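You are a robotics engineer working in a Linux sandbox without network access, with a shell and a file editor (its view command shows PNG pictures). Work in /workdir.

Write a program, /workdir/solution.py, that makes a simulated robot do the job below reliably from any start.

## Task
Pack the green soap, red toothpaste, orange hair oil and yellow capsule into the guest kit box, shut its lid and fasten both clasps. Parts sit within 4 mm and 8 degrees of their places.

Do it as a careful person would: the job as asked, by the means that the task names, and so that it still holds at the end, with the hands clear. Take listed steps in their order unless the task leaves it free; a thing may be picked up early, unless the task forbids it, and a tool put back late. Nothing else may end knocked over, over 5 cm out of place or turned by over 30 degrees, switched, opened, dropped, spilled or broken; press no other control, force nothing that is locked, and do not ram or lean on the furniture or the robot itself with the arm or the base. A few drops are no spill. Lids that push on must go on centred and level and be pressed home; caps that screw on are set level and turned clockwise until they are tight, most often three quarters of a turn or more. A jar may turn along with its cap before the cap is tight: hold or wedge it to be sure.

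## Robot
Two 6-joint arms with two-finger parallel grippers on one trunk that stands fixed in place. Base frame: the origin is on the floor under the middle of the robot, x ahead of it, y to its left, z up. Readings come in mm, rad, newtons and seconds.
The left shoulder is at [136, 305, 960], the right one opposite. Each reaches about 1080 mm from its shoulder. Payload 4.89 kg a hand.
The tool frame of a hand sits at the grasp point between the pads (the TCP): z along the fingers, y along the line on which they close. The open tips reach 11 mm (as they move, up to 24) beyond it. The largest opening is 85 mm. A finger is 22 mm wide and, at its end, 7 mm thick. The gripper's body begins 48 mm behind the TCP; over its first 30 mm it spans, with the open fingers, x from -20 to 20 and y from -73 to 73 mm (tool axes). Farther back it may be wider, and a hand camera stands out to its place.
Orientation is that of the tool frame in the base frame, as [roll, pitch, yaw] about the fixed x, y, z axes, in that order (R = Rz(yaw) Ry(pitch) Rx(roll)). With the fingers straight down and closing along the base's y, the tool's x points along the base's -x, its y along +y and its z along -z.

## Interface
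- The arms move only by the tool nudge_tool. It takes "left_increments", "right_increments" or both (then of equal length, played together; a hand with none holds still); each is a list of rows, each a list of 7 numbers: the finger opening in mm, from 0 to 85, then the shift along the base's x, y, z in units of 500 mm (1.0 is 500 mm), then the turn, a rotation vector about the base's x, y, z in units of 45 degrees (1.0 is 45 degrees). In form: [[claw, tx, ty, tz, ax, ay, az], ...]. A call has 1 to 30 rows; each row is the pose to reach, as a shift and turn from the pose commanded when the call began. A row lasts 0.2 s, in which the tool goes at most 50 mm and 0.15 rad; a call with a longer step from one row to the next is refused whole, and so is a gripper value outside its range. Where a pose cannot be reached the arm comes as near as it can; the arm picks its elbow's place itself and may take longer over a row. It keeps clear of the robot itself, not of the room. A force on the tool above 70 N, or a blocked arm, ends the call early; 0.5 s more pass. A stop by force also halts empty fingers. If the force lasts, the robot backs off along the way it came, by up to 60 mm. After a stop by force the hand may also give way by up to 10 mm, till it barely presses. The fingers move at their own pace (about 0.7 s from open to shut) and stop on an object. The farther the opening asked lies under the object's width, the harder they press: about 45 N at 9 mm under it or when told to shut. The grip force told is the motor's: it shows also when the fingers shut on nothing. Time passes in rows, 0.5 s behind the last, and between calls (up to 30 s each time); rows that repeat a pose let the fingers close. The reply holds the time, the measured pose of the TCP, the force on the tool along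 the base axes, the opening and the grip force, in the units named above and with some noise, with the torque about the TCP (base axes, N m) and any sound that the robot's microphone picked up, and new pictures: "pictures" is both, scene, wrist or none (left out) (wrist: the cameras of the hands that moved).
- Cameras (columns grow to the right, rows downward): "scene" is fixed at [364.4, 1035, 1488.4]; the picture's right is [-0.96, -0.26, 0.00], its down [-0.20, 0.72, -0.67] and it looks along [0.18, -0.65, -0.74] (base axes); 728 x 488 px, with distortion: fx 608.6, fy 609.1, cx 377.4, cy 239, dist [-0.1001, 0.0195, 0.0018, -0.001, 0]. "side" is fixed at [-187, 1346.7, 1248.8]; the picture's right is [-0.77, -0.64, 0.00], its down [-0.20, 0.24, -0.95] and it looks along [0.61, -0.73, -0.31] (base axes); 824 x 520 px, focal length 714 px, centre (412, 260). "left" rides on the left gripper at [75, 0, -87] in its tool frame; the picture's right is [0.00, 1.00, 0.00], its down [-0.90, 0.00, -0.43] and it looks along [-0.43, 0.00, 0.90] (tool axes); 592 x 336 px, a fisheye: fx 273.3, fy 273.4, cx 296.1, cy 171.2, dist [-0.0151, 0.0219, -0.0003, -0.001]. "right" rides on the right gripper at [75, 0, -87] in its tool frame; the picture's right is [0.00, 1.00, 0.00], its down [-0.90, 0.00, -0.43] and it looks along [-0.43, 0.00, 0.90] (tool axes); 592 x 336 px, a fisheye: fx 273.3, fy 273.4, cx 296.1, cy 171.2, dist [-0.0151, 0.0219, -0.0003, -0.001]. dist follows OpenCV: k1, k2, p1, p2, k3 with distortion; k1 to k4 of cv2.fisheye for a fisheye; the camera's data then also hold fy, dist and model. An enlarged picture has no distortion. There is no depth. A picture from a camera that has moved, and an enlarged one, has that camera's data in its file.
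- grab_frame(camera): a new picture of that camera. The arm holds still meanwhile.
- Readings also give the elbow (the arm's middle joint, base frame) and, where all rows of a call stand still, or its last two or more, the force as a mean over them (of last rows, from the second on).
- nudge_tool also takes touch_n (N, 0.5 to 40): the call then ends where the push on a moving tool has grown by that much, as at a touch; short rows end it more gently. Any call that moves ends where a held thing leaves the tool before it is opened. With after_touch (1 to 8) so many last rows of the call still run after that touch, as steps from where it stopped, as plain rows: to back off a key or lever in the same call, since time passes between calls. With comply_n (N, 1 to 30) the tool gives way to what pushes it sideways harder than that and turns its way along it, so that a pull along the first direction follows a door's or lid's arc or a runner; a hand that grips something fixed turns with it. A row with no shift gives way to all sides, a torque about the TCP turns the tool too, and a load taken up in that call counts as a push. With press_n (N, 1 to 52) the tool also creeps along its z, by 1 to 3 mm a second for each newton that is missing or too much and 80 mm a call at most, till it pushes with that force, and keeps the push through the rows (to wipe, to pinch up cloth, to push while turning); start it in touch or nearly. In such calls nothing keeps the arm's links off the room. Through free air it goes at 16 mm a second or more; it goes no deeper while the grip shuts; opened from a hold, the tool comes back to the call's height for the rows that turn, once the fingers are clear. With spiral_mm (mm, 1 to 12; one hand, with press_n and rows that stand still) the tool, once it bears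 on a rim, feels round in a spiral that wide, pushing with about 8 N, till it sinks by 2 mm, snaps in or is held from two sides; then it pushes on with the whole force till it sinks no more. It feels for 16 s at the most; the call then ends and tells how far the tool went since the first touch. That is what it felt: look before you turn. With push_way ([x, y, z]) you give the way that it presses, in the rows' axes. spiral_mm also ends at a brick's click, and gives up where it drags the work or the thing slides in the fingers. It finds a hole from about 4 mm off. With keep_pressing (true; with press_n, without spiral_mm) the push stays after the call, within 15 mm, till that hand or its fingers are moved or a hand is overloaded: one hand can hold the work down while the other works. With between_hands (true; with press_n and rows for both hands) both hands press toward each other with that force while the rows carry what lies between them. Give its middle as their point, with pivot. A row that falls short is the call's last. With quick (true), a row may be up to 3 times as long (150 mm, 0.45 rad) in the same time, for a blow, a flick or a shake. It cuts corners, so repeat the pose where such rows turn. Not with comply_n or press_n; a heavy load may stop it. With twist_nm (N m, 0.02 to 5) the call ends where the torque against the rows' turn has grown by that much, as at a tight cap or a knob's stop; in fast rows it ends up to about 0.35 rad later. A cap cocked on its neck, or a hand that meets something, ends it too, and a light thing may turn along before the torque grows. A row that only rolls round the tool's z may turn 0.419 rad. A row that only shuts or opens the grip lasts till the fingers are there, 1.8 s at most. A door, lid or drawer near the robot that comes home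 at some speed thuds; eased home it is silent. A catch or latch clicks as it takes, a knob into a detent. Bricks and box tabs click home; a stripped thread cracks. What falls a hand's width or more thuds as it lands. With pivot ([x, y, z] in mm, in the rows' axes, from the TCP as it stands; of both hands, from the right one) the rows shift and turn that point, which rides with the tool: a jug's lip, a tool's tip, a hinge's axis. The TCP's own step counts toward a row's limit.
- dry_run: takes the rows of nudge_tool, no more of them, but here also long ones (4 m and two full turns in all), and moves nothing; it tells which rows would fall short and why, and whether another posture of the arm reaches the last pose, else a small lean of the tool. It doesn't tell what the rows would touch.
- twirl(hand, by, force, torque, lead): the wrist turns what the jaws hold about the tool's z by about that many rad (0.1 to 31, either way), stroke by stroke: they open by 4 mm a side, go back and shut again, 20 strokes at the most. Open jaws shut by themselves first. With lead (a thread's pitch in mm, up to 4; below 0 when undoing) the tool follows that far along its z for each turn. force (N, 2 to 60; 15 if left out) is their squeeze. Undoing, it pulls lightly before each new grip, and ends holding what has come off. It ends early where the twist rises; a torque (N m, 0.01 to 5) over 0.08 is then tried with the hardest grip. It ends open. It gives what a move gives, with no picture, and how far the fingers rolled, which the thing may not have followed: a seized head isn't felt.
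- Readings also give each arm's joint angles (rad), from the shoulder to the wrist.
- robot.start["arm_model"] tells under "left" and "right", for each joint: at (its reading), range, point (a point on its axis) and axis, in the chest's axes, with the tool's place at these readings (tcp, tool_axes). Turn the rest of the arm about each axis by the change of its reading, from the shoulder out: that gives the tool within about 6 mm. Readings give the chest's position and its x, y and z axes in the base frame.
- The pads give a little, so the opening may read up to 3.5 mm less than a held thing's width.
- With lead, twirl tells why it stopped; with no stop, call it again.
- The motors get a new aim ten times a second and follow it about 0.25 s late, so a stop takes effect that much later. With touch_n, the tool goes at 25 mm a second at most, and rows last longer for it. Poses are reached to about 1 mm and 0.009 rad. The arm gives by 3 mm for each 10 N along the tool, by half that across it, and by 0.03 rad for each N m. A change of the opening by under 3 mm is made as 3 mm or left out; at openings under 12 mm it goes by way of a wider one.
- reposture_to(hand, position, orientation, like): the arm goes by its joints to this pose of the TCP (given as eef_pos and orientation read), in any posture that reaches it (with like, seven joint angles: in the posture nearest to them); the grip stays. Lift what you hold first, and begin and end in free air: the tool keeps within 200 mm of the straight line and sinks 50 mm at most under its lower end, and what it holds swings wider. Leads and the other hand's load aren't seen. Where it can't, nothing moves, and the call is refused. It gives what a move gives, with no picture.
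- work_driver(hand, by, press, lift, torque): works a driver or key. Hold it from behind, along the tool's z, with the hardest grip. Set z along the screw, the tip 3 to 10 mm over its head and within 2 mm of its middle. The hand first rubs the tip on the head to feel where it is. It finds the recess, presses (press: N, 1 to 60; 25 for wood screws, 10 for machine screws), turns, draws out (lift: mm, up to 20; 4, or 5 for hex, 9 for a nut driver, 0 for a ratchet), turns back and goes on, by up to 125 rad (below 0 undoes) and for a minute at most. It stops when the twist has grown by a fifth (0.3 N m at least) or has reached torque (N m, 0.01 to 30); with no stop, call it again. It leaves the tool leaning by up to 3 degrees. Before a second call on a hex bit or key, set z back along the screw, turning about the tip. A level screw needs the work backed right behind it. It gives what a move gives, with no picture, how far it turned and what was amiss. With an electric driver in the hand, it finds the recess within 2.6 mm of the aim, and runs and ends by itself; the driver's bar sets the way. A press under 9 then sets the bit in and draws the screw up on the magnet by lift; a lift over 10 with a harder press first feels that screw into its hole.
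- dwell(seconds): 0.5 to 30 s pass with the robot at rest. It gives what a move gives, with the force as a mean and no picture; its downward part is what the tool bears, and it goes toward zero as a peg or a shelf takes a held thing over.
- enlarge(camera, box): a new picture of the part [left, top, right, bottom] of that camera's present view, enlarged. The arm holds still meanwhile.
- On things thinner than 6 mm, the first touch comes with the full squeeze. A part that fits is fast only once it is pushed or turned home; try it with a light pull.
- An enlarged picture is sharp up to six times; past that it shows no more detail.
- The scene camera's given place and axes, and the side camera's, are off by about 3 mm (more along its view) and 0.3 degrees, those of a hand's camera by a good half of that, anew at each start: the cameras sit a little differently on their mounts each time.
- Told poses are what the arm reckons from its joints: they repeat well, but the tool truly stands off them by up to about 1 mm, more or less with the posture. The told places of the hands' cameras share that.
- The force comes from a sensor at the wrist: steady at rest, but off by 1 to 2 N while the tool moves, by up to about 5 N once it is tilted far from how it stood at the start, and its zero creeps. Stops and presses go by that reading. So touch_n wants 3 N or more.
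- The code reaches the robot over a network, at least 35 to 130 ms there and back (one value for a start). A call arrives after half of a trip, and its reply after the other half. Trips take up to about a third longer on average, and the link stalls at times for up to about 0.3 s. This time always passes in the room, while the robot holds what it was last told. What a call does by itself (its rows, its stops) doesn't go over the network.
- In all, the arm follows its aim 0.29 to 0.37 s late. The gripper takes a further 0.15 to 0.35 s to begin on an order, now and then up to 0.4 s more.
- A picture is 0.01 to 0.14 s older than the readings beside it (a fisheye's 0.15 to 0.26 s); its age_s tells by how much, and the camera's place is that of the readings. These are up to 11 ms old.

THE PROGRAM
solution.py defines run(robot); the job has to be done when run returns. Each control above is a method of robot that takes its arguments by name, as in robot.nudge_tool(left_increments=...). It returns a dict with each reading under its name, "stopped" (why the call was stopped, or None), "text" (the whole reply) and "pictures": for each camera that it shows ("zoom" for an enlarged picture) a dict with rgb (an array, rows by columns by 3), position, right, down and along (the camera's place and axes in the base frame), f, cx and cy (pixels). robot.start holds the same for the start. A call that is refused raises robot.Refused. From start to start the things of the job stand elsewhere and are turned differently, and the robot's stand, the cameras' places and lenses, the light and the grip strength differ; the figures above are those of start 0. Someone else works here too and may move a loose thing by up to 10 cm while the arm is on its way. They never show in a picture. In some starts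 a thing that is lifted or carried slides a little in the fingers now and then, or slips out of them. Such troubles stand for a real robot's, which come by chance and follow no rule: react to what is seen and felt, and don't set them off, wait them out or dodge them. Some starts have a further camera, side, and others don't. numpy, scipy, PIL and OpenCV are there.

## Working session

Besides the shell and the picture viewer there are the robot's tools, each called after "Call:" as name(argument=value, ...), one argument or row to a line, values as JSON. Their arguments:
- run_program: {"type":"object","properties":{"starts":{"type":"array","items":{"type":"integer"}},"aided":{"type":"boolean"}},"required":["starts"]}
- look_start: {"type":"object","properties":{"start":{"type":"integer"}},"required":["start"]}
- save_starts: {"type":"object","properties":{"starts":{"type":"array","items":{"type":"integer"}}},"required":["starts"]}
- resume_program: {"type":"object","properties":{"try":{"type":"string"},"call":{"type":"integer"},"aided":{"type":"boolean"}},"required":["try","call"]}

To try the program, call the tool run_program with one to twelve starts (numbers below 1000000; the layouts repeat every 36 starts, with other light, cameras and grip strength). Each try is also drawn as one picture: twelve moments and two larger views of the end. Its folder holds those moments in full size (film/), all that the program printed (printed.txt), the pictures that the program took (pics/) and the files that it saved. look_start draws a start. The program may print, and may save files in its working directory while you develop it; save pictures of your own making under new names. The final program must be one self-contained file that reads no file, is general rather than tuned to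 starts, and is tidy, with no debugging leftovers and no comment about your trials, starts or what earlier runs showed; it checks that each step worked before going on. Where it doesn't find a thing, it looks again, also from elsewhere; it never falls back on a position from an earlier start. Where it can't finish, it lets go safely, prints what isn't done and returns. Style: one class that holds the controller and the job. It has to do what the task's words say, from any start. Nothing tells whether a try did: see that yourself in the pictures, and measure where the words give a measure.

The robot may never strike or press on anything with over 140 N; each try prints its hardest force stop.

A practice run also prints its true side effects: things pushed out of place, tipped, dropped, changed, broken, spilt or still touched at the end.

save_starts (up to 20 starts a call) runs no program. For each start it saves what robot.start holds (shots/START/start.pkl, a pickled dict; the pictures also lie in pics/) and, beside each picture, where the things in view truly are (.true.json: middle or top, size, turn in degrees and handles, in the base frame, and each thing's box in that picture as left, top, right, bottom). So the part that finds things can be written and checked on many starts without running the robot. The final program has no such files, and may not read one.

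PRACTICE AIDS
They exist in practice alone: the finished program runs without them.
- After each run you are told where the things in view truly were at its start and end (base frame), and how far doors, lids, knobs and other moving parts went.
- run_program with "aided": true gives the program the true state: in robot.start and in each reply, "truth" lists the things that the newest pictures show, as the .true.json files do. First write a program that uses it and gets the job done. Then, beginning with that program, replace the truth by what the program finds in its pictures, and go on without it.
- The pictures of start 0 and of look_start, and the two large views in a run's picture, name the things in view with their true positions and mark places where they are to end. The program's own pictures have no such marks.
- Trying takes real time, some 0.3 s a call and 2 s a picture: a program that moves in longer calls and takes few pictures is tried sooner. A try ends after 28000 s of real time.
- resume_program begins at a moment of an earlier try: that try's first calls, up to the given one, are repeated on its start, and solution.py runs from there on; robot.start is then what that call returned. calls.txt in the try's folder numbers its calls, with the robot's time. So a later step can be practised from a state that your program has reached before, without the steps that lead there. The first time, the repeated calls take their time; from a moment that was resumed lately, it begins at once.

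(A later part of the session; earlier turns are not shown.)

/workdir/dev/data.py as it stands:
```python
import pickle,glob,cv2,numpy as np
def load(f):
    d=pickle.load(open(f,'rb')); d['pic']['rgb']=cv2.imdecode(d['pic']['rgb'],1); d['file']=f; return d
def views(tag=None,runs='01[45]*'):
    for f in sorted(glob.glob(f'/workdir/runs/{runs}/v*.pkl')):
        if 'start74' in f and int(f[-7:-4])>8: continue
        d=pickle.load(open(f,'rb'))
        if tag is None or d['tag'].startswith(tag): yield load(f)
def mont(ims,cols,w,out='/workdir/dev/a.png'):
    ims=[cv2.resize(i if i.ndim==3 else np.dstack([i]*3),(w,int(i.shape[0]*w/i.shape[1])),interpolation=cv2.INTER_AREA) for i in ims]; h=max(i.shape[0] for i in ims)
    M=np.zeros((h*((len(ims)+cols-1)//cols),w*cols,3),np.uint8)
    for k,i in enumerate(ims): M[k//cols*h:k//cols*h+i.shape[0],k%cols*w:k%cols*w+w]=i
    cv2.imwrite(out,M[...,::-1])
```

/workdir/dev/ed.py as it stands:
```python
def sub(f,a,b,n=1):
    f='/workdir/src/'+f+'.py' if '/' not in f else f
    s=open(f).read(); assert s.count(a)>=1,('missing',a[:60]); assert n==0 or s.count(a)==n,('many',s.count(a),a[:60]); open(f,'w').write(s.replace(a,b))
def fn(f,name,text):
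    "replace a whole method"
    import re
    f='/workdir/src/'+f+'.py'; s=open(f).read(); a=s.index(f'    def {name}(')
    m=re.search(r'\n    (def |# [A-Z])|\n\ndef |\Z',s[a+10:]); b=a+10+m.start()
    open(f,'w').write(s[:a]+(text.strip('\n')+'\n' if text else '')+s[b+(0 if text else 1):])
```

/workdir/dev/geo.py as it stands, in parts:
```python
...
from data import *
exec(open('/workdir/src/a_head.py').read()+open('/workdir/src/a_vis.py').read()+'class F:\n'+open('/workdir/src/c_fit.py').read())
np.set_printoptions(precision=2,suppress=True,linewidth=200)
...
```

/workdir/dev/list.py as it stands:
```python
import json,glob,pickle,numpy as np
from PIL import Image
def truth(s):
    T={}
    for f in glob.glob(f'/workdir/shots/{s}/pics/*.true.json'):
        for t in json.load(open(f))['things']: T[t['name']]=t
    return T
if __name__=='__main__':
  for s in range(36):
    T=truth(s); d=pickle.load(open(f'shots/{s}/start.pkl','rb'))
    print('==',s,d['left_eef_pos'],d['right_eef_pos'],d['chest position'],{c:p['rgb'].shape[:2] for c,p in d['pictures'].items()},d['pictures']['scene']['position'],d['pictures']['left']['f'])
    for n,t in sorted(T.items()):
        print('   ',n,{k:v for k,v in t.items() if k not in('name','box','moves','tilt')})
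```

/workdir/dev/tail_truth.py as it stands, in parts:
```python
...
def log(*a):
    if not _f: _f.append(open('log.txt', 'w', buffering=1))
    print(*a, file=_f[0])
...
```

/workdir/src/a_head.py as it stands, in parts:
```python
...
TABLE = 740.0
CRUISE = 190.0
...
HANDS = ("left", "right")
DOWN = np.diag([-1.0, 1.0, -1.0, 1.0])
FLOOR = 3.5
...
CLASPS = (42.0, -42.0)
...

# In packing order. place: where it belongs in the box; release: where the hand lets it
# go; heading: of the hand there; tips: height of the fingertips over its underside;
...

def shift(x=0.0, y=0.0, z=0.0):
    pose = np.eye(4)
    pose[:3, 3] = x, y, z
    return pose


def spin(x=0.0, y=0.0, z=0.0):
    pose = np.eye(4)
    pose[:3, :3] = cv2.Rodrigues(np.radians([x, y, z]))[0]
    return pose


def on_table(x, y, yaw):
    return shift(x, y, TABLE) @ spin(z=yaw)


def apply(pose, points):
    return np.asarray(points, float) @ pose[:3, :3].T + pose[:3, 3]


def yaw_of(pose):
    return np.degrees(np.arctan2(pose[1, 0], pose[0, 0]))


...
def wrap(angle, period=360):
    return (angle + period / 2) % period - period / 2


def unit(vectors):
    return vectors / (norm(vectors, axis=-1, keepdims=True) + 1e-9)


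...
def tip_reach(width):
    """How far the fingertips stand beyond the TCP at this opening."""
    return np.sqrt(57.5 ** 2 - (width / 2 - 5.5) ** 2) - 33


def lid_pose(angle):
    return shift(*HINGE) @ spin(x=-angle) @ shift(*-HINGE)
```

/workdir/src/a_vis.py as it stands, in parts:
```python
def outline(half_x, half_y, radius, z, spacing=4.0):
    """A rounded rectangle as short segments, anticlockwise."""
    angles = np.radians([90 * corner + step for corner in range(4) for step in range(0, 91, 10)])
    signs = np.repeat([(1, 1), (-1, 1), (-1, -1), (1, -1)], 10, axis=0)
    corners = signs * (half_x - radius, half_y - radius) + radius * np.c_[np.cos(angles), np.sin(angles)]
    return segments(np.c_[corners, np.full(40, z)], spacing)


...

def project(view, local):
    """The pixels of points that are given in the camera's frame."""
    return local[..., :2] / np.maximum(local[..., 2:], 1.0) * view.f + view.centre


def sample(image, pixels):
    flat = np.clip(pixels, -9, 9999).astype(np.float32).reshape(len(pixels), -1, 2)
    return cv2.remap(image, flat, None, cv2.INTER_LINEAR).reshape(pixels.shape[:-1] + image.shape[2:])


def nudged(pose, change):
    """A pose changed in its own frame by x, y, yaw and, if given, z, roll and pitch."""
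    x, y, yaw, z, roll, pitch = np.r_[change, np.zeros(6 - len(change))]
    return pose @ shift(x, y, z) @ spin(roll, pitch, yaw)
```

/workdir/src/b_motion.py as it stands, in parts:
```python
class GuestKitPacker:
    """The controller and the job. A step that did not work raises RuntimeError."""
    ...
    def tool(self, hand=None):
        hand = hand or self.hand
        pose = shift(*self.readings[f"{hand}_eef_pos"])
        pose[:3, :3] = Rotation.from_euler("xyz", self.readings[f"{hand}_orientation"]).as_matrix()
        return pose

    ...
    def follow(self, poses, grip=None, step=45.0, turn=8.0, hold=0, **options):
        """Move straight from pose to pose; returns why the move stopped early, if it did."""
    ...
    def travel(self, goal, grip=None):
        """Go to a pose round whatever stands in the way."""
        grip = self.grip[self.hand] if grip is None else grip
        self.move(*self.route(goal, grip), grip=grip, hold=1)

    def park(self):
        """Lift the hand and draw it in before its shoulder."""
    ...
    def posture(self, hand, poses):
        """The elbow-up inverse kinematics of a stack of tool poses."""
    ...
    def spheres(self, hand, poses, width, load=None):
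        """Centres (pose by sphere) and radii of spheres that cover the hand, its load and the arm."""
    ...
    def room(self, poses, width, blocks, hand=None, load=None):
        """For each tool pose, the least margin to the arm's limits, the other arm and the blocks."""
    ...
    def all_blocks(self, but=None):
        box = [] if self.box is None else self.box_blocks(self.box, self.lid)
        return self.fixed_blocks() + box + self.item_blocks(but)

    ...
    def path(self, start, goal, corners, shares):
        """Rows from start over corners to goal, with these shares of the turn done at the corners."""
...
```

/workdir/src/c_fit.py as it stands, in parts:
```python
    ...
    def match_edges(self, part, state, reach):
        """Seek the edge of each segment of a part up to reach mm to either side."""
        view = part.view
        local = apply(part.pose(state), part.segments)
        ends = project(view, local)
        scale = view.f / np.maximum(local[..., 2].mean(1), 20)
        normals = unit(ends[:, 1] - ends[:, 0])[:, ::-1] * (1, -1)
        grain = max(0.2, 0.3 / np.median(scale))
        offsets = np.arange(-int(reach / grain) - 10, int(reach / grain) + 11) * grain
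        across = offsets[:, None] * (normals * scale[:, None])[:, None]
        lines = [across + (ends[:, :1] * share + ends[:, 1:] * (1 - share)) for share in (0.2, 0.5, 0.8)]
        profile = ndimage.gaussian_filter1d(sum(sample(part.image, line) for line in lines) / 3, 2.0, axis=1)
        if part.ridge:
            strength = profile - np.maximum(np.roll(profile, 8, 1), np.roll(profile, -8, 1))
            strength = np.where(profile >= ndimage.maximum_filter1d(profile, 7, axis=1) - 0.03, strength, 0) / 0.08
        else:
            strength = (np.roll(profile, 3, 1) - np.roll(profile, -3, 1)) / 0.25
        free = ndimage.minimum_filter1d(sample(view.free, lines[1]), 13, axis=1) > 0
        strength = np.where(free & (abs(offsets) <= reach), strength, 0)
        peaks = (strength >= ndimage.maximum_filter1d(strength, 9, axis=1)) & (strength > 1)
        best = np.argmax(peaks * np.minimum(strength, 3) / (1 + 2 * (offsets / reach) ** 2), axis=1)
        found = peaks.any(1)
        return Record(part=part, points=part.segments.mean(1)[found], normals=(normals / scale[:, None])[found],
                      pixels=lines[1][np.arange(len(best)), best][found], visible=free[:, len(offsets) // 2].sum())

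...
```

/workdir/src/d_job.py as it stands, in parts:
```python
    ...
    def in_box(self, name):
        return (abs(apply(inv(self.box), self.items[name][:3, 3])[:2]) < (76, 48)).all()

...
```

View /workdir/dev/a.png

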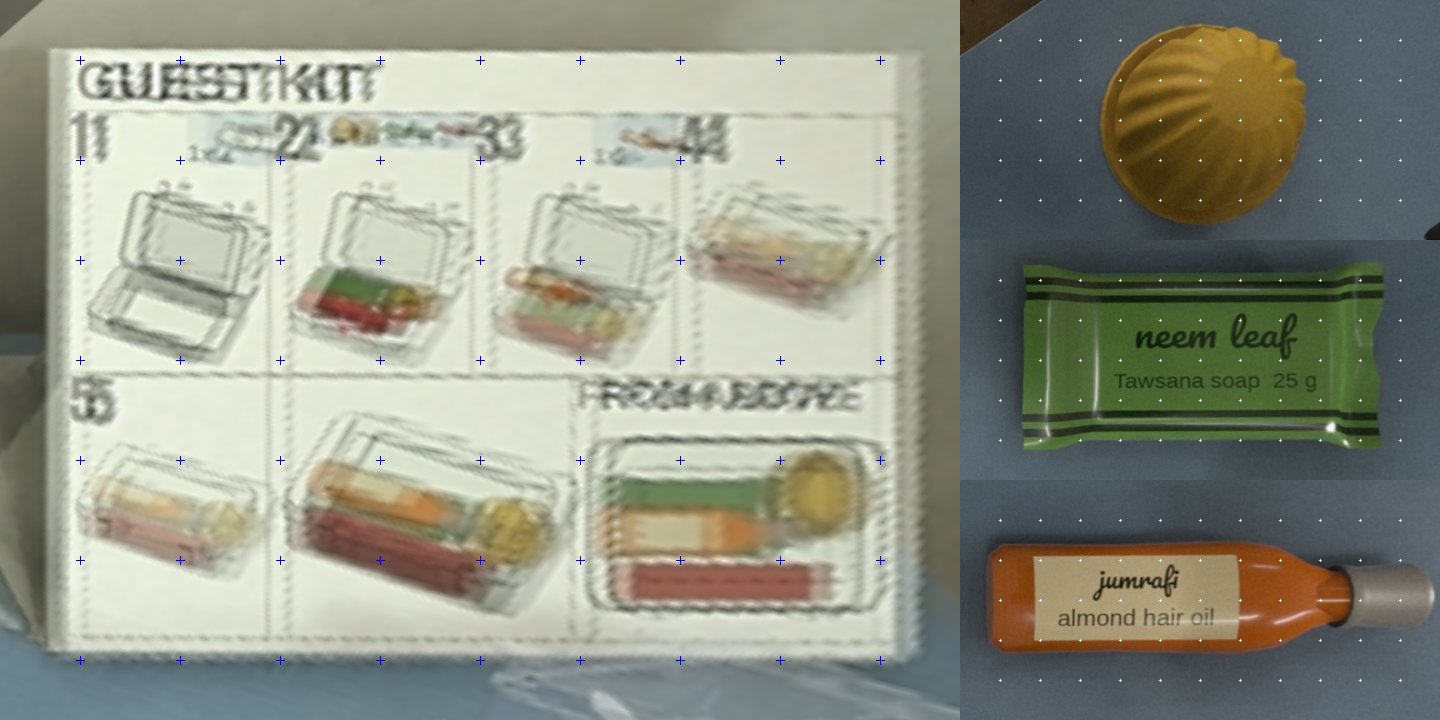

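```bash
cd /workdir && python3 - <<'E'
import sys; sys.path.insert(0,'dev')
from ed import *
s=open('src/a_head.py').read()
a=s.index('# In packing order'); b=s.index('def shift')
s=s[:a]+'''# The white edges of the clear box: half length, half width, corner radius, height.
BODY_LINES = ((69.6, 41.5, 7.5, 1.0), (74.1, 46.0, 11.0, 30.4))
LID_LINES = ((56.7, 30.6, 3.0, 41.0), (73.1, 45.0, 10.5, 40.5), (74.9, 46.8, 12.0, 32.4))

# The items in packing order.
#   hue, saturation: the range of its colour, and the least that counts
#   place: where it belongs in the box
#   entry, release, heading: where it passes the rim, where it is let go, and the hand's turn there
#   tips: the height of the fingertips over its underside
#   jaws: the openings to approach, to squeeze, that holding it reads, and to let go
# There is no room for a finger between the walls and the capsule or the toothpaste, so the
# one is pushed the last of the way, and the other is let go into its slot from the rim.
ITEMS = {
    "capsule": Record(size=(50, 50, 27), hue=(33, 60), saturation=0.48, place=(45.1, 17.0, FLOOR),
                      entry=(29.0, 7.0), release=(29.0, 7.0, FLOOR), heading=52, tips=5.0, jaws=(68, 38, 40.5, 50)),
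    "soap": Record(size=(88, 45, 16), hue=(64, 145), saturation=0.24, place=(-25.2, 3.9, FLOOR),
                   entry=(-23.8, 3.2), release=(-25.4, 3.2, FLOOR), heading=0, tips=5.0, jaws=(65, 40, 44.8, 48)),
    "toothpaste": Record(size=(110, 21, 19), hue=(-25, 18), saturation=0.32, place=(-8.0, -31.4, FLOOR),
                         entry=(-8.0, -29.0), release=(-8.0, -31.6, 20.5), heading=0, tips=12.0,
                         jaws=(45, 18, 20.7, 30)),
    "hair oil": Record(size=(105, 27, 17), hue=(16, 35), saturation=0.48, place=(-17.5, -4.0, 19.5),
                       entry=(-15.2, -5.0), release=(-16.8, -4.3, 19.5), heading=0, tips=4.5, jaws=(50, 24, 27.2, 33)),
}

# Where the leaflet pictures each item: along the sheet from its middle, and up from its foot.
LEAFLET_MARKS = {
    "toothpaste": ((76, 43), (98, 43), (119, 43), (140, 43), (162, 43), (-78, 69), (-45, 57), (-15, 46), (-67, 177)),
    "capsule": ((156, 87), (176, 87), (166, 77), (166, 97), (15, 68)),
    "soap": ((75, 87), (105, 87), (130, 87), (-63, 191)),
}


'''+s[b:]
open('src/a_head.py','w').write(s)
sub('a_vis','def project(view','''def corners(*spans):
    return np.array(list(product(*spans)), float)


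def coloured_hull(name):
    """Points whose convex hull is the coloured part of an item."""
    around = np.radians(np.arange(0, 360, 15))
    cos, sin = np.cos(around), np.sin(around)
    if name == "capsule":
        return np.vstack([np.c_[r * cos, r * sin, z + 0 * cos] for r, z in ((25, 0.5), (17.5, 14), (13, 22), (8, 27))])
    if name == "soap":
        return np.vstack([corners((-44.3, 44.3), (-20.9, 20.9), (8,)), corners((-29, 29), (-18.5, 18.5), (1, 15))])
    if name == "toothpaste":
        return corners((-55, 55), (-10.5, 10.5), (0, 19))
    cos, sin = np.sign(cos) * abs(cos) ** 0.6, np.sign(sin) * abs(sin) ** 0.6
    sections = ((-52.5, 11, 6), (-49.5, 13.5, 8.5), (11, 13.5, 8.5), (20, 11, 7.5), (32, 5, 5))
    return np.vstack([np.c_[x + 0 * cos, a * cos, 8.5 + b * sin] for x, a, b in sections])


def grid(centre, reach, step):
    """Points at the centre's height, on a square grid round it."""
    span = np.arange(-reach, reach + step / 2, step)
    return centre + corners(span, span, (0,))


def ramp(values, width):
    return np.clip(values / width + 0.5, 0, 1)


def project(view''')
E
cat > src/c_see.py <<'E'
    # Pictures

    def camera_pose(self, picture):
        pose = shift(*picture["position"])
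        pose[:3, :3] = np.transpose([picture["right"], picture["down"], picture["along"]])
        return pose

    def look(self, camera, points=None):
        """A new view, enlarged to hold these points."""
        lens = self.cameras[camera]
        size = np.array(lens["rgb"].shape[1::-1])
        low, high = np.zeros(2), size
        if points is not None:
            pose = self.tool(camera) @ self.mount[camera] if camera in HANDS else self.camera_pose(lens)
            local = apply(inv(pose), points)
            angle = np.arctan2(norm(local[:, :2], axis=1), local[:, 2])
            radius = np.minimum(angle, 0.9) if camera in HANDS else np.tan(np.minimum(angle, 1.2))
            pixels = unit(local[:, :2]) * radius[:, None] * lens["f"] + (lens["cx"], lens["cy"])
            low = np.clip(pixels.min(0), 0, size - 100)
            high = np.clip(pixels.max(0), low + 100, size)
        reply = self.robot.enlarge(camera=camera, box=[int(value) for value in (*low, *high)])
        return self.view_of(camera, reply["pictures"]["zoom"])

    def view_of(self, camera, picture):
        rgb = np.asarray(picture["rgb"], np.float32)
        hue, saturation, value = cv2.split(cv2.cvtColor(cv2.GaussianBlur(rgb, (0, 0), 0.7), cv2.COLOR_RGB2HSV))
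        view = Record(pose=self.camera_pose(picture) @ self.mount_error.get(camera, np.eye(4)), f=picture["f"],
                      centre=np.array([picture["cx"], picture["cy"]]) - 0.5, hue=wrap(hue - 120) + 120,
                      saturation=saturation, value=value, white=np.log(rgb.min(2) + 25),
                      free=np.ones(hue.shape, np.uint8))
        for hand in HANDS:
            if hand == camera:
                self.hide_fingers(view, hand)
            elif camera not in HANDS:
                centres, radii = self.spheres(hand, self.tool(hand)[None], 85)
                for centre, radius in zip(centres[0], radii):
                    self.hide(view, centre + 0.8 * radius * corners(*[(-1, 1)] * 3))
        if self.leaflet is not None:
            self.hide_leaflet(view)
        return view

    def hide(self, view, points):
        """Mark the hull of these points as a part of the view that tells nothing."""
        local = apply(inv(view.pose), points)
        if local[:, 2].min() > 5:
            cv2.fillConvexPoly(view.free, cv2.convexHull(project(view, local).round().astype(np.int32)), 0)

    def hide_fingers(self, view, hand):
        half = self.readings[f"{hand}_width"] / 2
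        tip = tip_reach(2 * half)
        pad = ((half - 0.5, tip + 1), (half + 9, tip + 1), (half + 17, tip - 10), (half + 20, tip - 36),
               (half - 0.5, tip - 38))
        links = ((half + 2, tip - 34), (half + 34, tip - 40), (half + 42, tip - 55), (70, -72), (8, -72))
        palm = ((0, -62), (45, -62), (45, -85), (0, -85))
        for side, (section, depth) in product((1, -1), ((pad, 12), (links, 19), (palm, 24))):
            self.hide(view, apply(self.tool(hand), [(x, side * y, z) for y, z in section for x in (-depth, depth)]))

    def hide_leaflet(self, view):
        self.hide(view, apply(self.leaflet @ spin(x=60), corners((-215, 215), (8, 315), (0,))))

    def ground(self, view, mask, height):
        """The points at a height over the table that the marked pixels show."""
        rows, columns = np.nonzero(mask)
        rays = np.c_[(np.c_[columns, rows] - view.centre) / view.f, np.ones(len(rows))] @ view.pose[:3, :3].T
        rays = rays[rays[:, 2] < -0.1]
        return view.pose[:3, 3] + rays * (TABLE + height - view.pose[2, 3]) / rays[:, 2:]

    def scale(self, view, point):
        """Pixels per mm at a point."""
        return view.f / max(80, apply(inv(view.pose), point)[2])

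    def colour(self, view, name):
        """How much each pixel has the colour of an item, from 0 to 1."""
        item = ITEMS[name]
        inside = np.minimum(view.hue - item.hue[0], item.hue[1] - view.hue)
        return ramp(inside, 4) * ramp(view.saturation - item.saturation, 0.16) * ramp(view.value - 14, 10) * view.free

    def blue(self, view):
        inside = np.minimum(view.hue - 165, 255 - view.hue)
        return ramp(inside, 10) * ramp(view.saturation - 0.08, 0.06) * ramp(view.value - 50, 20) * view.free

    def ridges(self, view, point, blur):
        """Thin white lines near a point, widened by blur (mm); clutter counts against itself."""
        scale = self.scale(view, point)
        size = 2 * int(max(2, 2.5 * scale)) + 1
        lines = cv2.morphologyEx(cv2.GaussianBlur(view.white, (0, 0), 0.7), cv2.MORPH_TOPHAT, np.ones((size, size)))
        lines = np.clip((lines - 0.03) / 0.12, 0, 1) * view.free
        return cv2.GaussianBlur(lines, (0, 0), blur * scale) - 0.7 * cv2.blur(lines, (3 * size, 3 * size))

    def best_pose(self, view, layers, spots, yaws):
        """Of upright poses at these spots, the one whose points lie best on the layers (image, points, weight)."""
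        camera = inv(view.pose)
        origins = apply(camera, spots).astype(np.float32)[:, None]
        scores = np.zeros((len(yaws), len(spots)))
        for (index, yaw), (image, points, weight) in product(enumerate(yaws), layers):
            turned = (points @ (camera @ spin(z=yaw))[:3, :3].T).astype(np.float32)
            scores[index] += weight * sample(image, project(view, origins + turned)).mean(1)
        turn, spot = np.unravel_index(np.argmax(scores), scores.shape)
        return shift(*spots[spot]) @ spin(z=yaws[turn]), scores.max()

    def thinned(self, points, step, reach=700):
        """One spot on the table for each grid cell that holds a point, within reach before the leaflet."""
        if self.leaflet is not None:
            local = apply(inv(self.leaflet), points)
            points = points[(norm(local[:, :2], axis=1) < reach) & (local[:, 1] < 200)]
        cells, counts = np.unique((points[:, :2] / step).round(), axis=0, return_counts=True)
        cells = cells[np.argsort(-counts)[:8000]]
        return np.c_[cells * step, np.full(len(cells), TABLE)]

E
cat > src/c_things.py <<'E'
    # The leaflet and the table

    def find_leaflet(self, view):
        sheet = spin(x=60)
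        spots = self.thinned(self.ground(view, self.colour(view, "toothpaste") * (view.value > 70) > 0.7, 37), 8)
        if not len(spots):
            return
        anchor = shift(-119, -21.5) @ sheet
        paper = ramp(view.white - np.log(125), 0.3) * (1 - self.blue(view))
        layers = [(cv2.GaussianBlur(self.colour(view, name), (0, 0), 1),
                   apply(anchor, np.pad(marks, ((0, 0), (0, 1)))), 1) for name, marks in LEAFLET_MARKS.items()]
        layers += [(paper, apply(anchor, corners(range(-190, 200, 38), (16, 245), (0,))), 1),
                   (self.blue(view), corners(range(-310, 80, 38), (-36,), (0,)), 1)]
        pose, _ = self.best_pose(view, layers, spots, np.arange(0, 360, 3))
        pose, score = self.best_pose(view, layers, grid(pose[:3, 3], 12, 2), yaw_of(pose) + np.arange(-4, 4.5, 0.5))
        if score > 3.2:
            self.leaflet = pose @ anchor @ inv(sheet)
            self.fit_leaflet(view, (14, 8, 5))
            self.hide_leaflet(view)

    def fit_leaflet(self, view, reaches):
        """Set the leaflet by the edges of its white sheet."""
        start = self.leaflet
        part = Record(view=view, image=view.white, ridge=False,
                      segments=apply(spin(x=60) @ shift(y=157), outline(210, 150.5, 1, 0, 12)),
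                      pose=lambda state: inv(view.pose) @ nudged(start, state))
        self.leaflet = nudged(start, self.fit(lambda _: [part], (1, 1, 0.3), reaches).state)

    def map_table(self, view):
        """Add the blue top that this view shows before the leaflet to the map of the table."""
        rows, columns = np.indices(self.table_map.shape)
        points = np.stack([10 * columns + 5, 10 * rows - 1195, np.full(rows.shape, TABLE)], -1)
        along, behind, _ = np.moveaxis(apply(inv(self.leaflet), points), -1, 0)
        stand = (abs(along) < 210) & (behind > -25) & (behind < 190)
        blue = sample(self.blue(view), project(view, apply(inv(view.pose), points))) > 0.6
        labels, _ = ndimage.label(ndimage.binary_opening(blue & (behind < 190)) | stand | self.table_map)
        top = labels == labels[stand].max(initial=-1)
        self.table_map |= ndimage.binary_fill_holes(ndimage.binary_closing(top, iterations=9))

    def cell(self, spot):
        return tuple(np.clip((spot[1] / 10 + 120, spot[0] / 10), 0, np.array(self.table_map.shape) - 1).astype(int))

    def inland(self):
        """For each cell of the map, its distance from the table's edge."""
        return 10 * ndimage.distance_transform_edt(self.table_map)

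    # The box

    def box_points(self, margin):
        """Points round the box and its lid, for framing a picture."""
        body = corners((-76 - margin, 76 + margin), (-50 - margin, 50 + margin), (0, 32))
        lid = apply(lid_pose(self.lid), corners((-76 - margin / 2, 76 + margin / 2), (-72,), (41,)))
        return apply(self.box, body if self.held else np.vstack([body, lid]))

    def box_parts(self, view, pose, lid):
        """The lines to fit; pose(state) is the box in the camera's frame. A shut lid's edges blur with the rim."""
        lines = (BODY_LINES[0], LID_LINES[0]) if lid < 1 else BODY_LINES
        return [Record(view=view, image=view.white, ridge=True, pose=pose,
                       segments=np.vstack([outline(*line) for line in lines]))]

    def match_box(self, view, spots, yaws, blur):
        """The pose among these at which the box's lines lie best on white ones, and how well they do."""
        body = np.vstack([outline(*line, 6 * blur)[:, 0] for line in BODY_LINES])
        lid = np.vstack([outline(*line, 6 * blur)[:, 0] for line in LID_LINES[:2]])
        image = self.ridges(view, spots.mean(0), blur)
        return self.best_pose(view, [(image, body, 1), (image, apply(lid_pose(self.lid), lid), 1 if self.lid < 1 else 0.3)],
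                              spots, yaws)

    def clasp_contrast(self, view, box, distances, height):
        """How much whiter than its surroundings each clasp is at these distances before the box's middle."""
        points = corners(CLASPS, distances, (-3, 3, -13, 13))
        points = np.c_[points[:, 0] + points[:, 2], -points[:, 1], np.full(len(points), height)]
        white = sample(view.white, project(view, apply(inv(view.pose) @ box, points))).reshape(2, -1, 4)
        return white[..., :2].mean(2) - white[..., 2:].mean(2)

    def find_box(self, view):
        """The box's pose as a view from afar shows it, or None."""
        middle = apply(self.leaflet, (0, -150, 0))
        size = int(70 * self.scale(view, middle))
        density = cv2.blur(np.maximum(self.ridges(view, middle, 2), 0) * (view.saturation < 0.3), (size, size))
        spots = self.thinned(self.ground(view, density > 0.02, 25), 5)
        inland = self.inland()
        spots = spots[[inland[self.cell(spot)] > 0 for spot in spots]]
        if not len(spots):
            return None
        pose, _ = self.match_box(view, spots, np.arange(0, 180 if self.lid < 1 else 360, 4), 2.5)
        pose, score = self.match_box(view, grid(pose[:3, 3], 12, 1.5), yaw_of(pose) + np.arange(-6, 7), 1.2)
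        if score < (0.42 if self.lid < 1 else 0.25):
            return None
        ways = [pose, pose @ spin(z=180)]
        if self.box is not None:
            return min(ways, key=lambda way: abs(wrap(yaw_of(way) - yaw_of(self.box))))
        return self.clasps_first(view, pose)

    def clasps_first(self, view, pose):
        """Of the two ways round, the one that has the open clasps at the front."""
        return max((pose, pose @ spin(z=180)), key=lambda way: self.clasp_contrast(view, way, (56, 60, 64), 39).mean())

    def fit_box(self, view, reach, turn):
        """Find the box near where it was last seen; returns whether it is there."""
        pose = self.box
        if reach > 15:
            pose, _ = self.match_box(view, grid(pose[:3, 3], reach, 4), yaw_of(pose) + np.arange(-turn, turn + 1, 3), 2)
        start, _ = self.match_box(view, grid(pose[:3, 3], 7.5, 1.5), yaw_of(pose) + np.arange(-4.5, 5, 1.5), 1)
        parts = self.box_parts(view, lambda state: inv(view.pose) @ nudged(start, state), self.lid)
        result = self.fit(lambda _: parts, (5, 5, 3), (3, 2, 1.2))
        if result.share < 0.35 or result.doubt.max() > 0.5:
            return False
        self.set_box(nudged(start, result.state))
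        return True

    def set_box(self, pose):
        """The box has moved to this pose, and what lies in it with it."""
        for name in self.items:
            if self.in_box(name):
                self.items[name] = pose @ inv(self.box) @ self.items[name]
        self.box = pose

    def measure_lid(self, view):
        """Take the lid's angle from the lines that the body does not explain; in doubt it stays as it is."""
        camera = inv(view.pose) @ self.box
        image = self.ridges(view, self.box[:3, 3], 0.8)
        body = [project(view, apply(camera, outline(*line)[:, 0])).round().astype(np.int32) for line in BODY_LINES]
        cv2.polylines(image, body, True, 0, int(4 * self.scale(view, self.box[:3, 3])) + 1)
        lines = np.vstack([outline(*line)[:, 0] for line in LID_LINES + LID_LINES[:1]])
        angles = np.arange(0, 171, 0.5)
        scores = sample(image, project(view, np.array([apply(camera @ lid_pose(a), lines) for a in angles]))).mean(1)
        best = np.argmax(scores * np.where(abs(angles - self.lid) < 6, 1.5, 1))
        if scores[best] > 0.1:
            self.lid = angles[best] * (angles[best] > 2.5)

    # The items

    def item_parts(self, name, views, pose):
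        """parts(state) for an item's coloured silhouette in each view; pose(state) is where it lies."""
        hull = coloured_hull(name)
        images = []
        for view in views:
            size = 2 * int(1.3 * self.scale(view, self.items[name][:3, 3])) + 1
            images.append(cv2.morphologyEx(self.colour(view, name), cv2.MORPH_CLOSE, np.ones((size, size))))

        def part(view, image, state):
            pixels = project(view, apply(inv(view.pose) @ pose(state), hull)).astype(np.float32)
            ring = hull[cv2.convexHull(pixels, returnPoints=False).ravel()]
            return Record(view=view, image=image, ridge=False, segments=segments(ring, 2.5),
                          pose=lambda trial: inv(view.pose) @ pose(trial))

        return lambda state: [part(view, image, state) for view, image in zip(views, images)]

    def match_item(self, view, name, spots, yaws):
        """The pose among these that has the item's colour inside and none round it, and how well it does."""
        length, breadth, height = ITEMS[name].size
        if name == "hair oil":
            inside = np.vstack([corners((-48, -44, 14, 18), (-7, 0, 7), (12,)), corners((24, 29), (0,), (11,))])
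        else:
            inset = 9 if name == "capsule" else 5
            inside = outline(length / 2 - inset, breadth / 2 - inset, 15 if name == "capsule" else 1, 11, 8)[:, 0]
        ring = outline(length / 2 + 8, breadth / 2 + 8, 32 if name == "capsule" else 6, height / 2, 10)[:, 0]
        image = cv2.GaussianBlur(self.colour(view, name), (0, 0), 1.5 * self.scale(view, spots.mean(0)))
        return self.best_pose(view, [(image, inside, 1), (image, ring, -1.5)], spots, yaws)

    def find_item(self, view, name):
        """The item's pose wherever on the table a view shows it, or None."""
        spots = self.thinned(self.ground(view, self.colour(view, name) > 0.6, 11), 3)
        inland = self.inland()
        spots = spots[[inland[self.cell(spot)] > 0 for spot in spots]]
        if not len(spots):
            return None
        if name == "hair oil":
            spots = self.thinned((spots[:, None] + grid(np.zeros(3), 14, 7)).reshape(-1, 3), 3)
        pose, score = self.match_item(view, name, spots, np.arange(0, 1 if name == "capsule" else 360, 6))
        return pose if score > 0.4 else None

    def fit_item(self, name, views, start):
        """Fit an item that lies flat; returns its pose and the share of its outline that was seen."""
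        parts = self.item_parts(name, views, lambda state: nudged(start, state))
        result = self.fit(parts, (5, 5, 0.01 if name == "capsule" else 5), (6, 4, 2.5, 2))
        return nudged(start, result.state), result.share * (result.doubt[:2].max() < 0.8)

    # Looking

    def look_from(self, spot, heading=None, height=CRUISE):
        """Bring the hand's camera over a spot, turned as near to a heading as there is room for."""
        if heading is None:
            heading = yaw_of(self.tool() @ DOWN)
        sideways = np.cross(unit((spot - self.shoulder[self.hand]) * (1, 1, 0)), (0, 0, 1))
        poses = [shift(*spot[:2], TABLE) @ spin(*sideways * lean) @ spin(z=heading + turn) @ shift(20, 0, height) @ DOWN
                 for turn in (0, 30, -30, 60, -60, 90, -90, 135, -135, 180) for lean in (0, 8, -8, 16, 25)]
        rooms = self.room(poses, 85, self.all_blocks())
        self.travel(poses[np.argmax(np.minimum(rooms, 10))], 85)

    def overviews(self):
        """Views of the whole table from the fixed cameras, then from the raised hands."""
        for camera in ("scene", "side"):
            if camera in self.cameras:
                if self.leaflet is None:
                    self.find_leaflet(self.look(camera))
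                if self.leaflet is not None:
                    yield self.look(camera, apply(self.leaflet, corners((-480, 380), (-400, 60), (0,))))
        working = self.hand
        for (lean, turn), self.hand in product(((25, 45), (25, 0), (10, -45), (10, 90), (40, 30)), HANDS):
            rest = self.tool()
            inward = -np.sign(self.shoulder[self.hand][1])
            self.follow([shift(*rest[:3, 3]) @ spin(z=turn * inward) @ spin(y=-lean) @ DOWN], hold=2)
            view = self.look(self.hand, apply(self.tool(), corners((-80, 150), (-380, 380), (350,))))
            self.follow([rest])
            self.hand = working
            if self.leaflet is None:
                self.find_leaflet(view)
            if self.leaflet is not None:
                yield view

    def survey(self, wanted=("box", *ITEMS)):
        """With the arms out of the way, look from one place after another till these things are found."""
        self.park()
        missing = list(wanted)
        for view in self.overviews():
            self.map_table(view)
            for name in list(missing):
                pose = self.find_box(view) if name == "box" else self.find_item(view, name)
                if pose is None:
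                    continue
                missing.remove(name)
                if name != "box":
                    self.items[name] = pose
                elif self.box is None:
                    self.box = pose
                else:
                    self.set_box(pose)
            if not missing:
                return
        raise RuntimeError("not found: " + ", ".join(missing))

    def see_box(self):
        """Whether the box is where it was, seen from where the hand is."""
        return self.fit_box(self.look(self.hand, self.box_points(12)), 8, 4)

    def view_box(self, heading=None, height=CRUISE):
        """A view of the box from above; a box that is not there is looked for."""
        for attempt in range(4):
            if attempt == 2:
                self.survey(["box"])
            self.look_from(apply(self.box, (0, 50 * (20 < self.lid < 100), 0)), heading, 270 if attempt % 2 else height)
            view = self.look(self.hand, self.box_points(130 if attempt % 2 else 25))
            if self.fit_box(view, *((130, 45) if attempt % 2 else (28, 9))):
                if attempt % 2 == 0:
                    return view
                return self.view_box(heading, height)
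        raise RuntimeError("the box was not found")

    def calibrate(self):
        """Learn how the hand's camera sits on its mount, from three views of the box."""
        if self.hand in self.mount_error:
            return
        views, seen = [], []
        azimuth = self.posture(self.hand, np.array([self.box @ DOWN])).azimuth[0]
        for turn, height in ((0, 230), (90, 130), (-90, 160)):
            views.append(self.view_box(azimuth + turn, height))
            self.box = self.clasps_first(views[-1], self.box)
            seen.append(self.box[:3, 3])
        box = self.box
        parts = [part for view in views for part in self.box_parts(
            view, lambda state, view=view: inv(nudged(view.pose, state[3:])) @ nudged(box, state[:3]), self.lid)]
        result = self.fit(lambda _: parts, (9, 9, 5, 5, 5, 0.5, 7, 0.5, 0.5), (8, 6, 4, 3, 2, 1.2, 1.2))
        if result.share < 0.6:
            raise RuntimeError("the views of the box do not agree")
        self.box, self.mount_error[self.hand] = nudged(box, result.state[:3]), nudged(np.eye(4), result.state[3:])

E
python3 - <<'E'
import sys; sys.path.insert(0,'/workdir/dev')
from ed import *
sub('c_fit','[:, ::-1] * (1, -1)','[:, ::-1] * (1, -1)\n        normals *= np.sign(((ends[:, 0] - ends.mean((0, 1))) * normals).sum())')
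E
cat > dev/rig.py <<'E'
import sys,time; sys.path.insert(0,'/workdir/dev')
from data import *
exec(''.join(open(f'/workdir/src/{n}.py').read() for n in 'a_head a_vis b_motion c_see c_fit c_things d_job'.split()))
np.set_printoptions(precision=1,suppress=True,linewidth=200)
N=dict(zip(ITEMS,('yellow coffee capsule','green wrapped soap','red toothpaste carton','orange hair oil bottle')))
def new(start=None): return GuestKitPacker(Record(start=start or pickle.load(open('/workdir/shots/0/start.pkl','rb'))))
def mk(P,d): P.readings=d['readings']; return P.view_of(d['camera'],d['pic'])
def tbox(T): b=T['guest kit box']; return on_table(*b['centre'][:2],b['yaw'])@shift(y=1.5)
def titem(T,k): t=T[N[k]]; return shift(z=t['foot_top_z'][0]-740)@on_table(*t['centre'][:2],t['yaw'])
def tleaf(T): t=T['leaflet']; return on_table(*t['centre'][:2],t['yaw'])@shift(y=-103)
def err(A,B,per=360):
    if A is None: return None
    D=inv(B)@A; return np.r_[D[:2,3],wrap(yaw_of(D),per)]
PER={'capsule':1e-6,'soap':180,'toothpaste':180,'hair oil':360}
E
cat > dev/t1.py <<'E'
from rig import *
from list import truth
def test(tag,P,v,T):
    t=time.time(); S=[]; bp=P.best_pose
    def rec(*a): r=bp(*a); S.append(round(r[1],2)); return r
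    P.best_pose=rec
    P.find_leaflet(v); o=f'{tag} L{S[-1:] and S[-1]}'
    if P.leaflet is None: print(o,'NO LEAFLET'); return
    if 'leaflet' in T: o+=f' {err(P.leaflet,tleaf(T)).round()}'
    P.map_table(v); e=err(P.find_box(v),tbox(T)); o+=f' B{S[-1]}'+('' if e is not None and norm(e)<25 else f' BAD {e}')
    for k in ITEMS:
        e=err(P.find_item(v,k),titem(T,k),PER[k]); o+=f' {k[0]}{S[-1]}'+('' if e is not None and norm(e)<25 else f' BAD {e}')
    print(o,f'{time.time()-t:.0f}s',flush=True); M.append((P.table_map[::-1,::-1].T*200).astype(np.uint8))
M=[]
for s in range(36):
    st=pickle.load(open(f'/workdir/shots/{s}/start.pkl','rb')); P=new(st); p=dict(st['pictures']['scene'])
    K=np.array([[p['f'],0,p['cx']],[0,p['fy'],p['cy']],[0,0,1]]); p['rgb']=cv2.undistort(p['rgb'],K,p['dist'])
    test(s,P,P.view_of('scene',p),truth(s))
for d in views('scene'):
    if d['tag']=='scene': P=new(); test(d['file'][-11:-9],P,mk(P,d),d['truth'])
mont(M,10,130)
E
cd dev; python3 t1.py
```

```text
0 L4.72 B0.64 c1.0 s0.97 t0.95 h0.96 1s
1 L4.67 [-9.  6.  1.] B0.49 c0.82 s0.96 t0.5 h0.98 1s
2 L1.57 NO LEAFLET
3 L4.6 [7. 6. 0.] B0.56 c1.0 s0.94 t0.71 h0.89 1s
4 L4.92 [-1. 10. -0.] B0.52 c0.94 s0.96 t0.97 h0.99 1s
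5 L4.83 [-1. -0. -0.] B0.58 c0.88 s0.94 t0.9 h0.93 1s
6 L4.77 [1. 8. 0.] B0.81 c1.0 s0.98 t0.9 h0.9 1s
7 L4.64 [ 1. -3. -1.] B0.35 BAD None c1.0 s0.97 t0.97 h0.97 1s
8 L2.03 NO LEAFLET
9 L4.59 [1. 7. 0.] B0.51 c0.99 s0.97 t0.46 h1.0 2s
10 L4.79 [-4.  7. -0.] B0.48 c0.12 BAD None s0.94 t0.68 h0.9 1s
11 L3.93 [ 2. 13. -0.] B0.41 BAD None c1.0 s0.95 t0.78 h0.97 1s
12 L4.69 [ 4. 12. -0.] B0.72 c0.78 s0.97 t0.44 h0.87 2s
13 L4.35 [ 2. -9.  0.] B0.3 BAD None c0.91 s0.78 t0.51 h0.98 1s
14 L4.88 [-7. -4.  1.] B0.49 c0.76 s0.89 t0.5 h0.96 2s
15 L4.19 [-3.  1. -1.] B0.63 c0.93 s0.98 t0.97 h0.66 BAD [ 18.1  30.1 -93. ] 1s
16 L4.24 [ 6. -0.  0.] B0.24 BAD None c1.0 s0.9 t0.97 h0.62 1s
17 L4.59 [-5.  5.  0.] B0.63 c1.0 s0.97 t0.88 h0.98 1s
18 L4.7 [ 1. 17.  1.] B0.34 BAD None c0.34 BAD None s0.98 t0.92 h0.91 1s
19 L4.63 [1. 4. 0.] B0.6 c0.43 s0.93 t0.94 h0.94 1s
20 L4.59 [3. 3. 0.] B0.44 c1.0 s0.92 t0.99 h0.97 1s
21 L4.68 [-3. -3.  0.] B0.31 BAD None c1.0 s0.96 t0.74 h0.93 1s
22 L2.81 NO LEAFLET
23 L4.79 [-9. -4.  0.] B0.66 c0.8 s0.98 t0.86 h0.95 2s
24 L4.61 [ 2.  3. -0.] B0.58 c0.75 s0.91 t0.91 h0.81 2s
25 L4.7 [ 3. -6. -1.] B0.51 c1.0 s0.98 t0.48 h0.96 1s
26 L4.51 [-2.  9. -0.] B0.58 c0.59 s0.99 t0.92 h0.97 1s
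27 L4.69 [10. 10. -1.] B0.75 c0.81 s0.94 t0.46 h0.97 2s
28 L4.96 [ 1. 11. -0.] B0.74 c0.95 s0.99 t0.98 h0.87 1s
29 L4.6 [-1.  6.  1.] B0.33 BAD None c1.0 s0.92 t0.99 h0.99 1s
30 L4.25 [-1. -1.  0.] B0.68 c1.0 s0.96 t0.95 h0.95 1s
31 L4.56 [4. 1. 0.] B0.59 c1.0 s0.96 t0.96 h0.97 1s
32 L4.39 [-2. -2. -1.] B0.55 c0.99 s0.89 t0.53 h1.0 2s
33 L4.56 [-2.  2. -0.] B0.53 c0.99 s0.97 t0.92 h0.58 1s
34 L4.9 [ 2. -6. -0.] B0.21 BAD None c0.21 BAD None s0.9 t0.94 h0.98 1s
35 L4.69 [-1. -2. -0.] B0.72 c0.99 s0.96 t0.98 h0.89 1s
37 L4.63 [1. 4. 1.] B0.45 c1.0 s0.89 t0.98 h0.98 1s
42 L4.95 [-9. -2.  0.] B0.92 c0.95 s0.96 t0.48 h0.83 1s
47 L4.13 [ 7. 16.  0.] B0.74 c0.76 s0.98 t0.87 h0.57 2s
48 L4.93 [-5. -8.  0.] B0.62 c0.77 s0.95 t0.46 h0.87 1s
41 L4.22 [ 5.  9. -0.] B0.56 c1.0 s0.74 t0.81 h0.74 1s
43 L4.39 [-8.  2. -1.] B0.71 c0.99 s0.96 t0.86 h0.97 1s
49 L4.71 [ 8. -0.  0.] B0.44 c1.0 s0.96 t0.98 h0.97 1s
51 L4.48 [-6.  4. -1.] B0.81 c0.99 s0.97 t0.99 h0.88 2s
52 L4.73 [1. 2. 1.] B0.49 c0.99 s0.88 t0.99 h0.9 1s
53 L4.73 [1. 6. 1.] B0.82 c0.92 s0.9 t0.42 h0.76 1s
56 L4.31 [ 4. -2. -0.] B0.71 c0.95 s0.99 t0.85 h0.92 2s
74 L4.94 B0.71 c1.0 s0.96 t0.8 h0.99 2s
```

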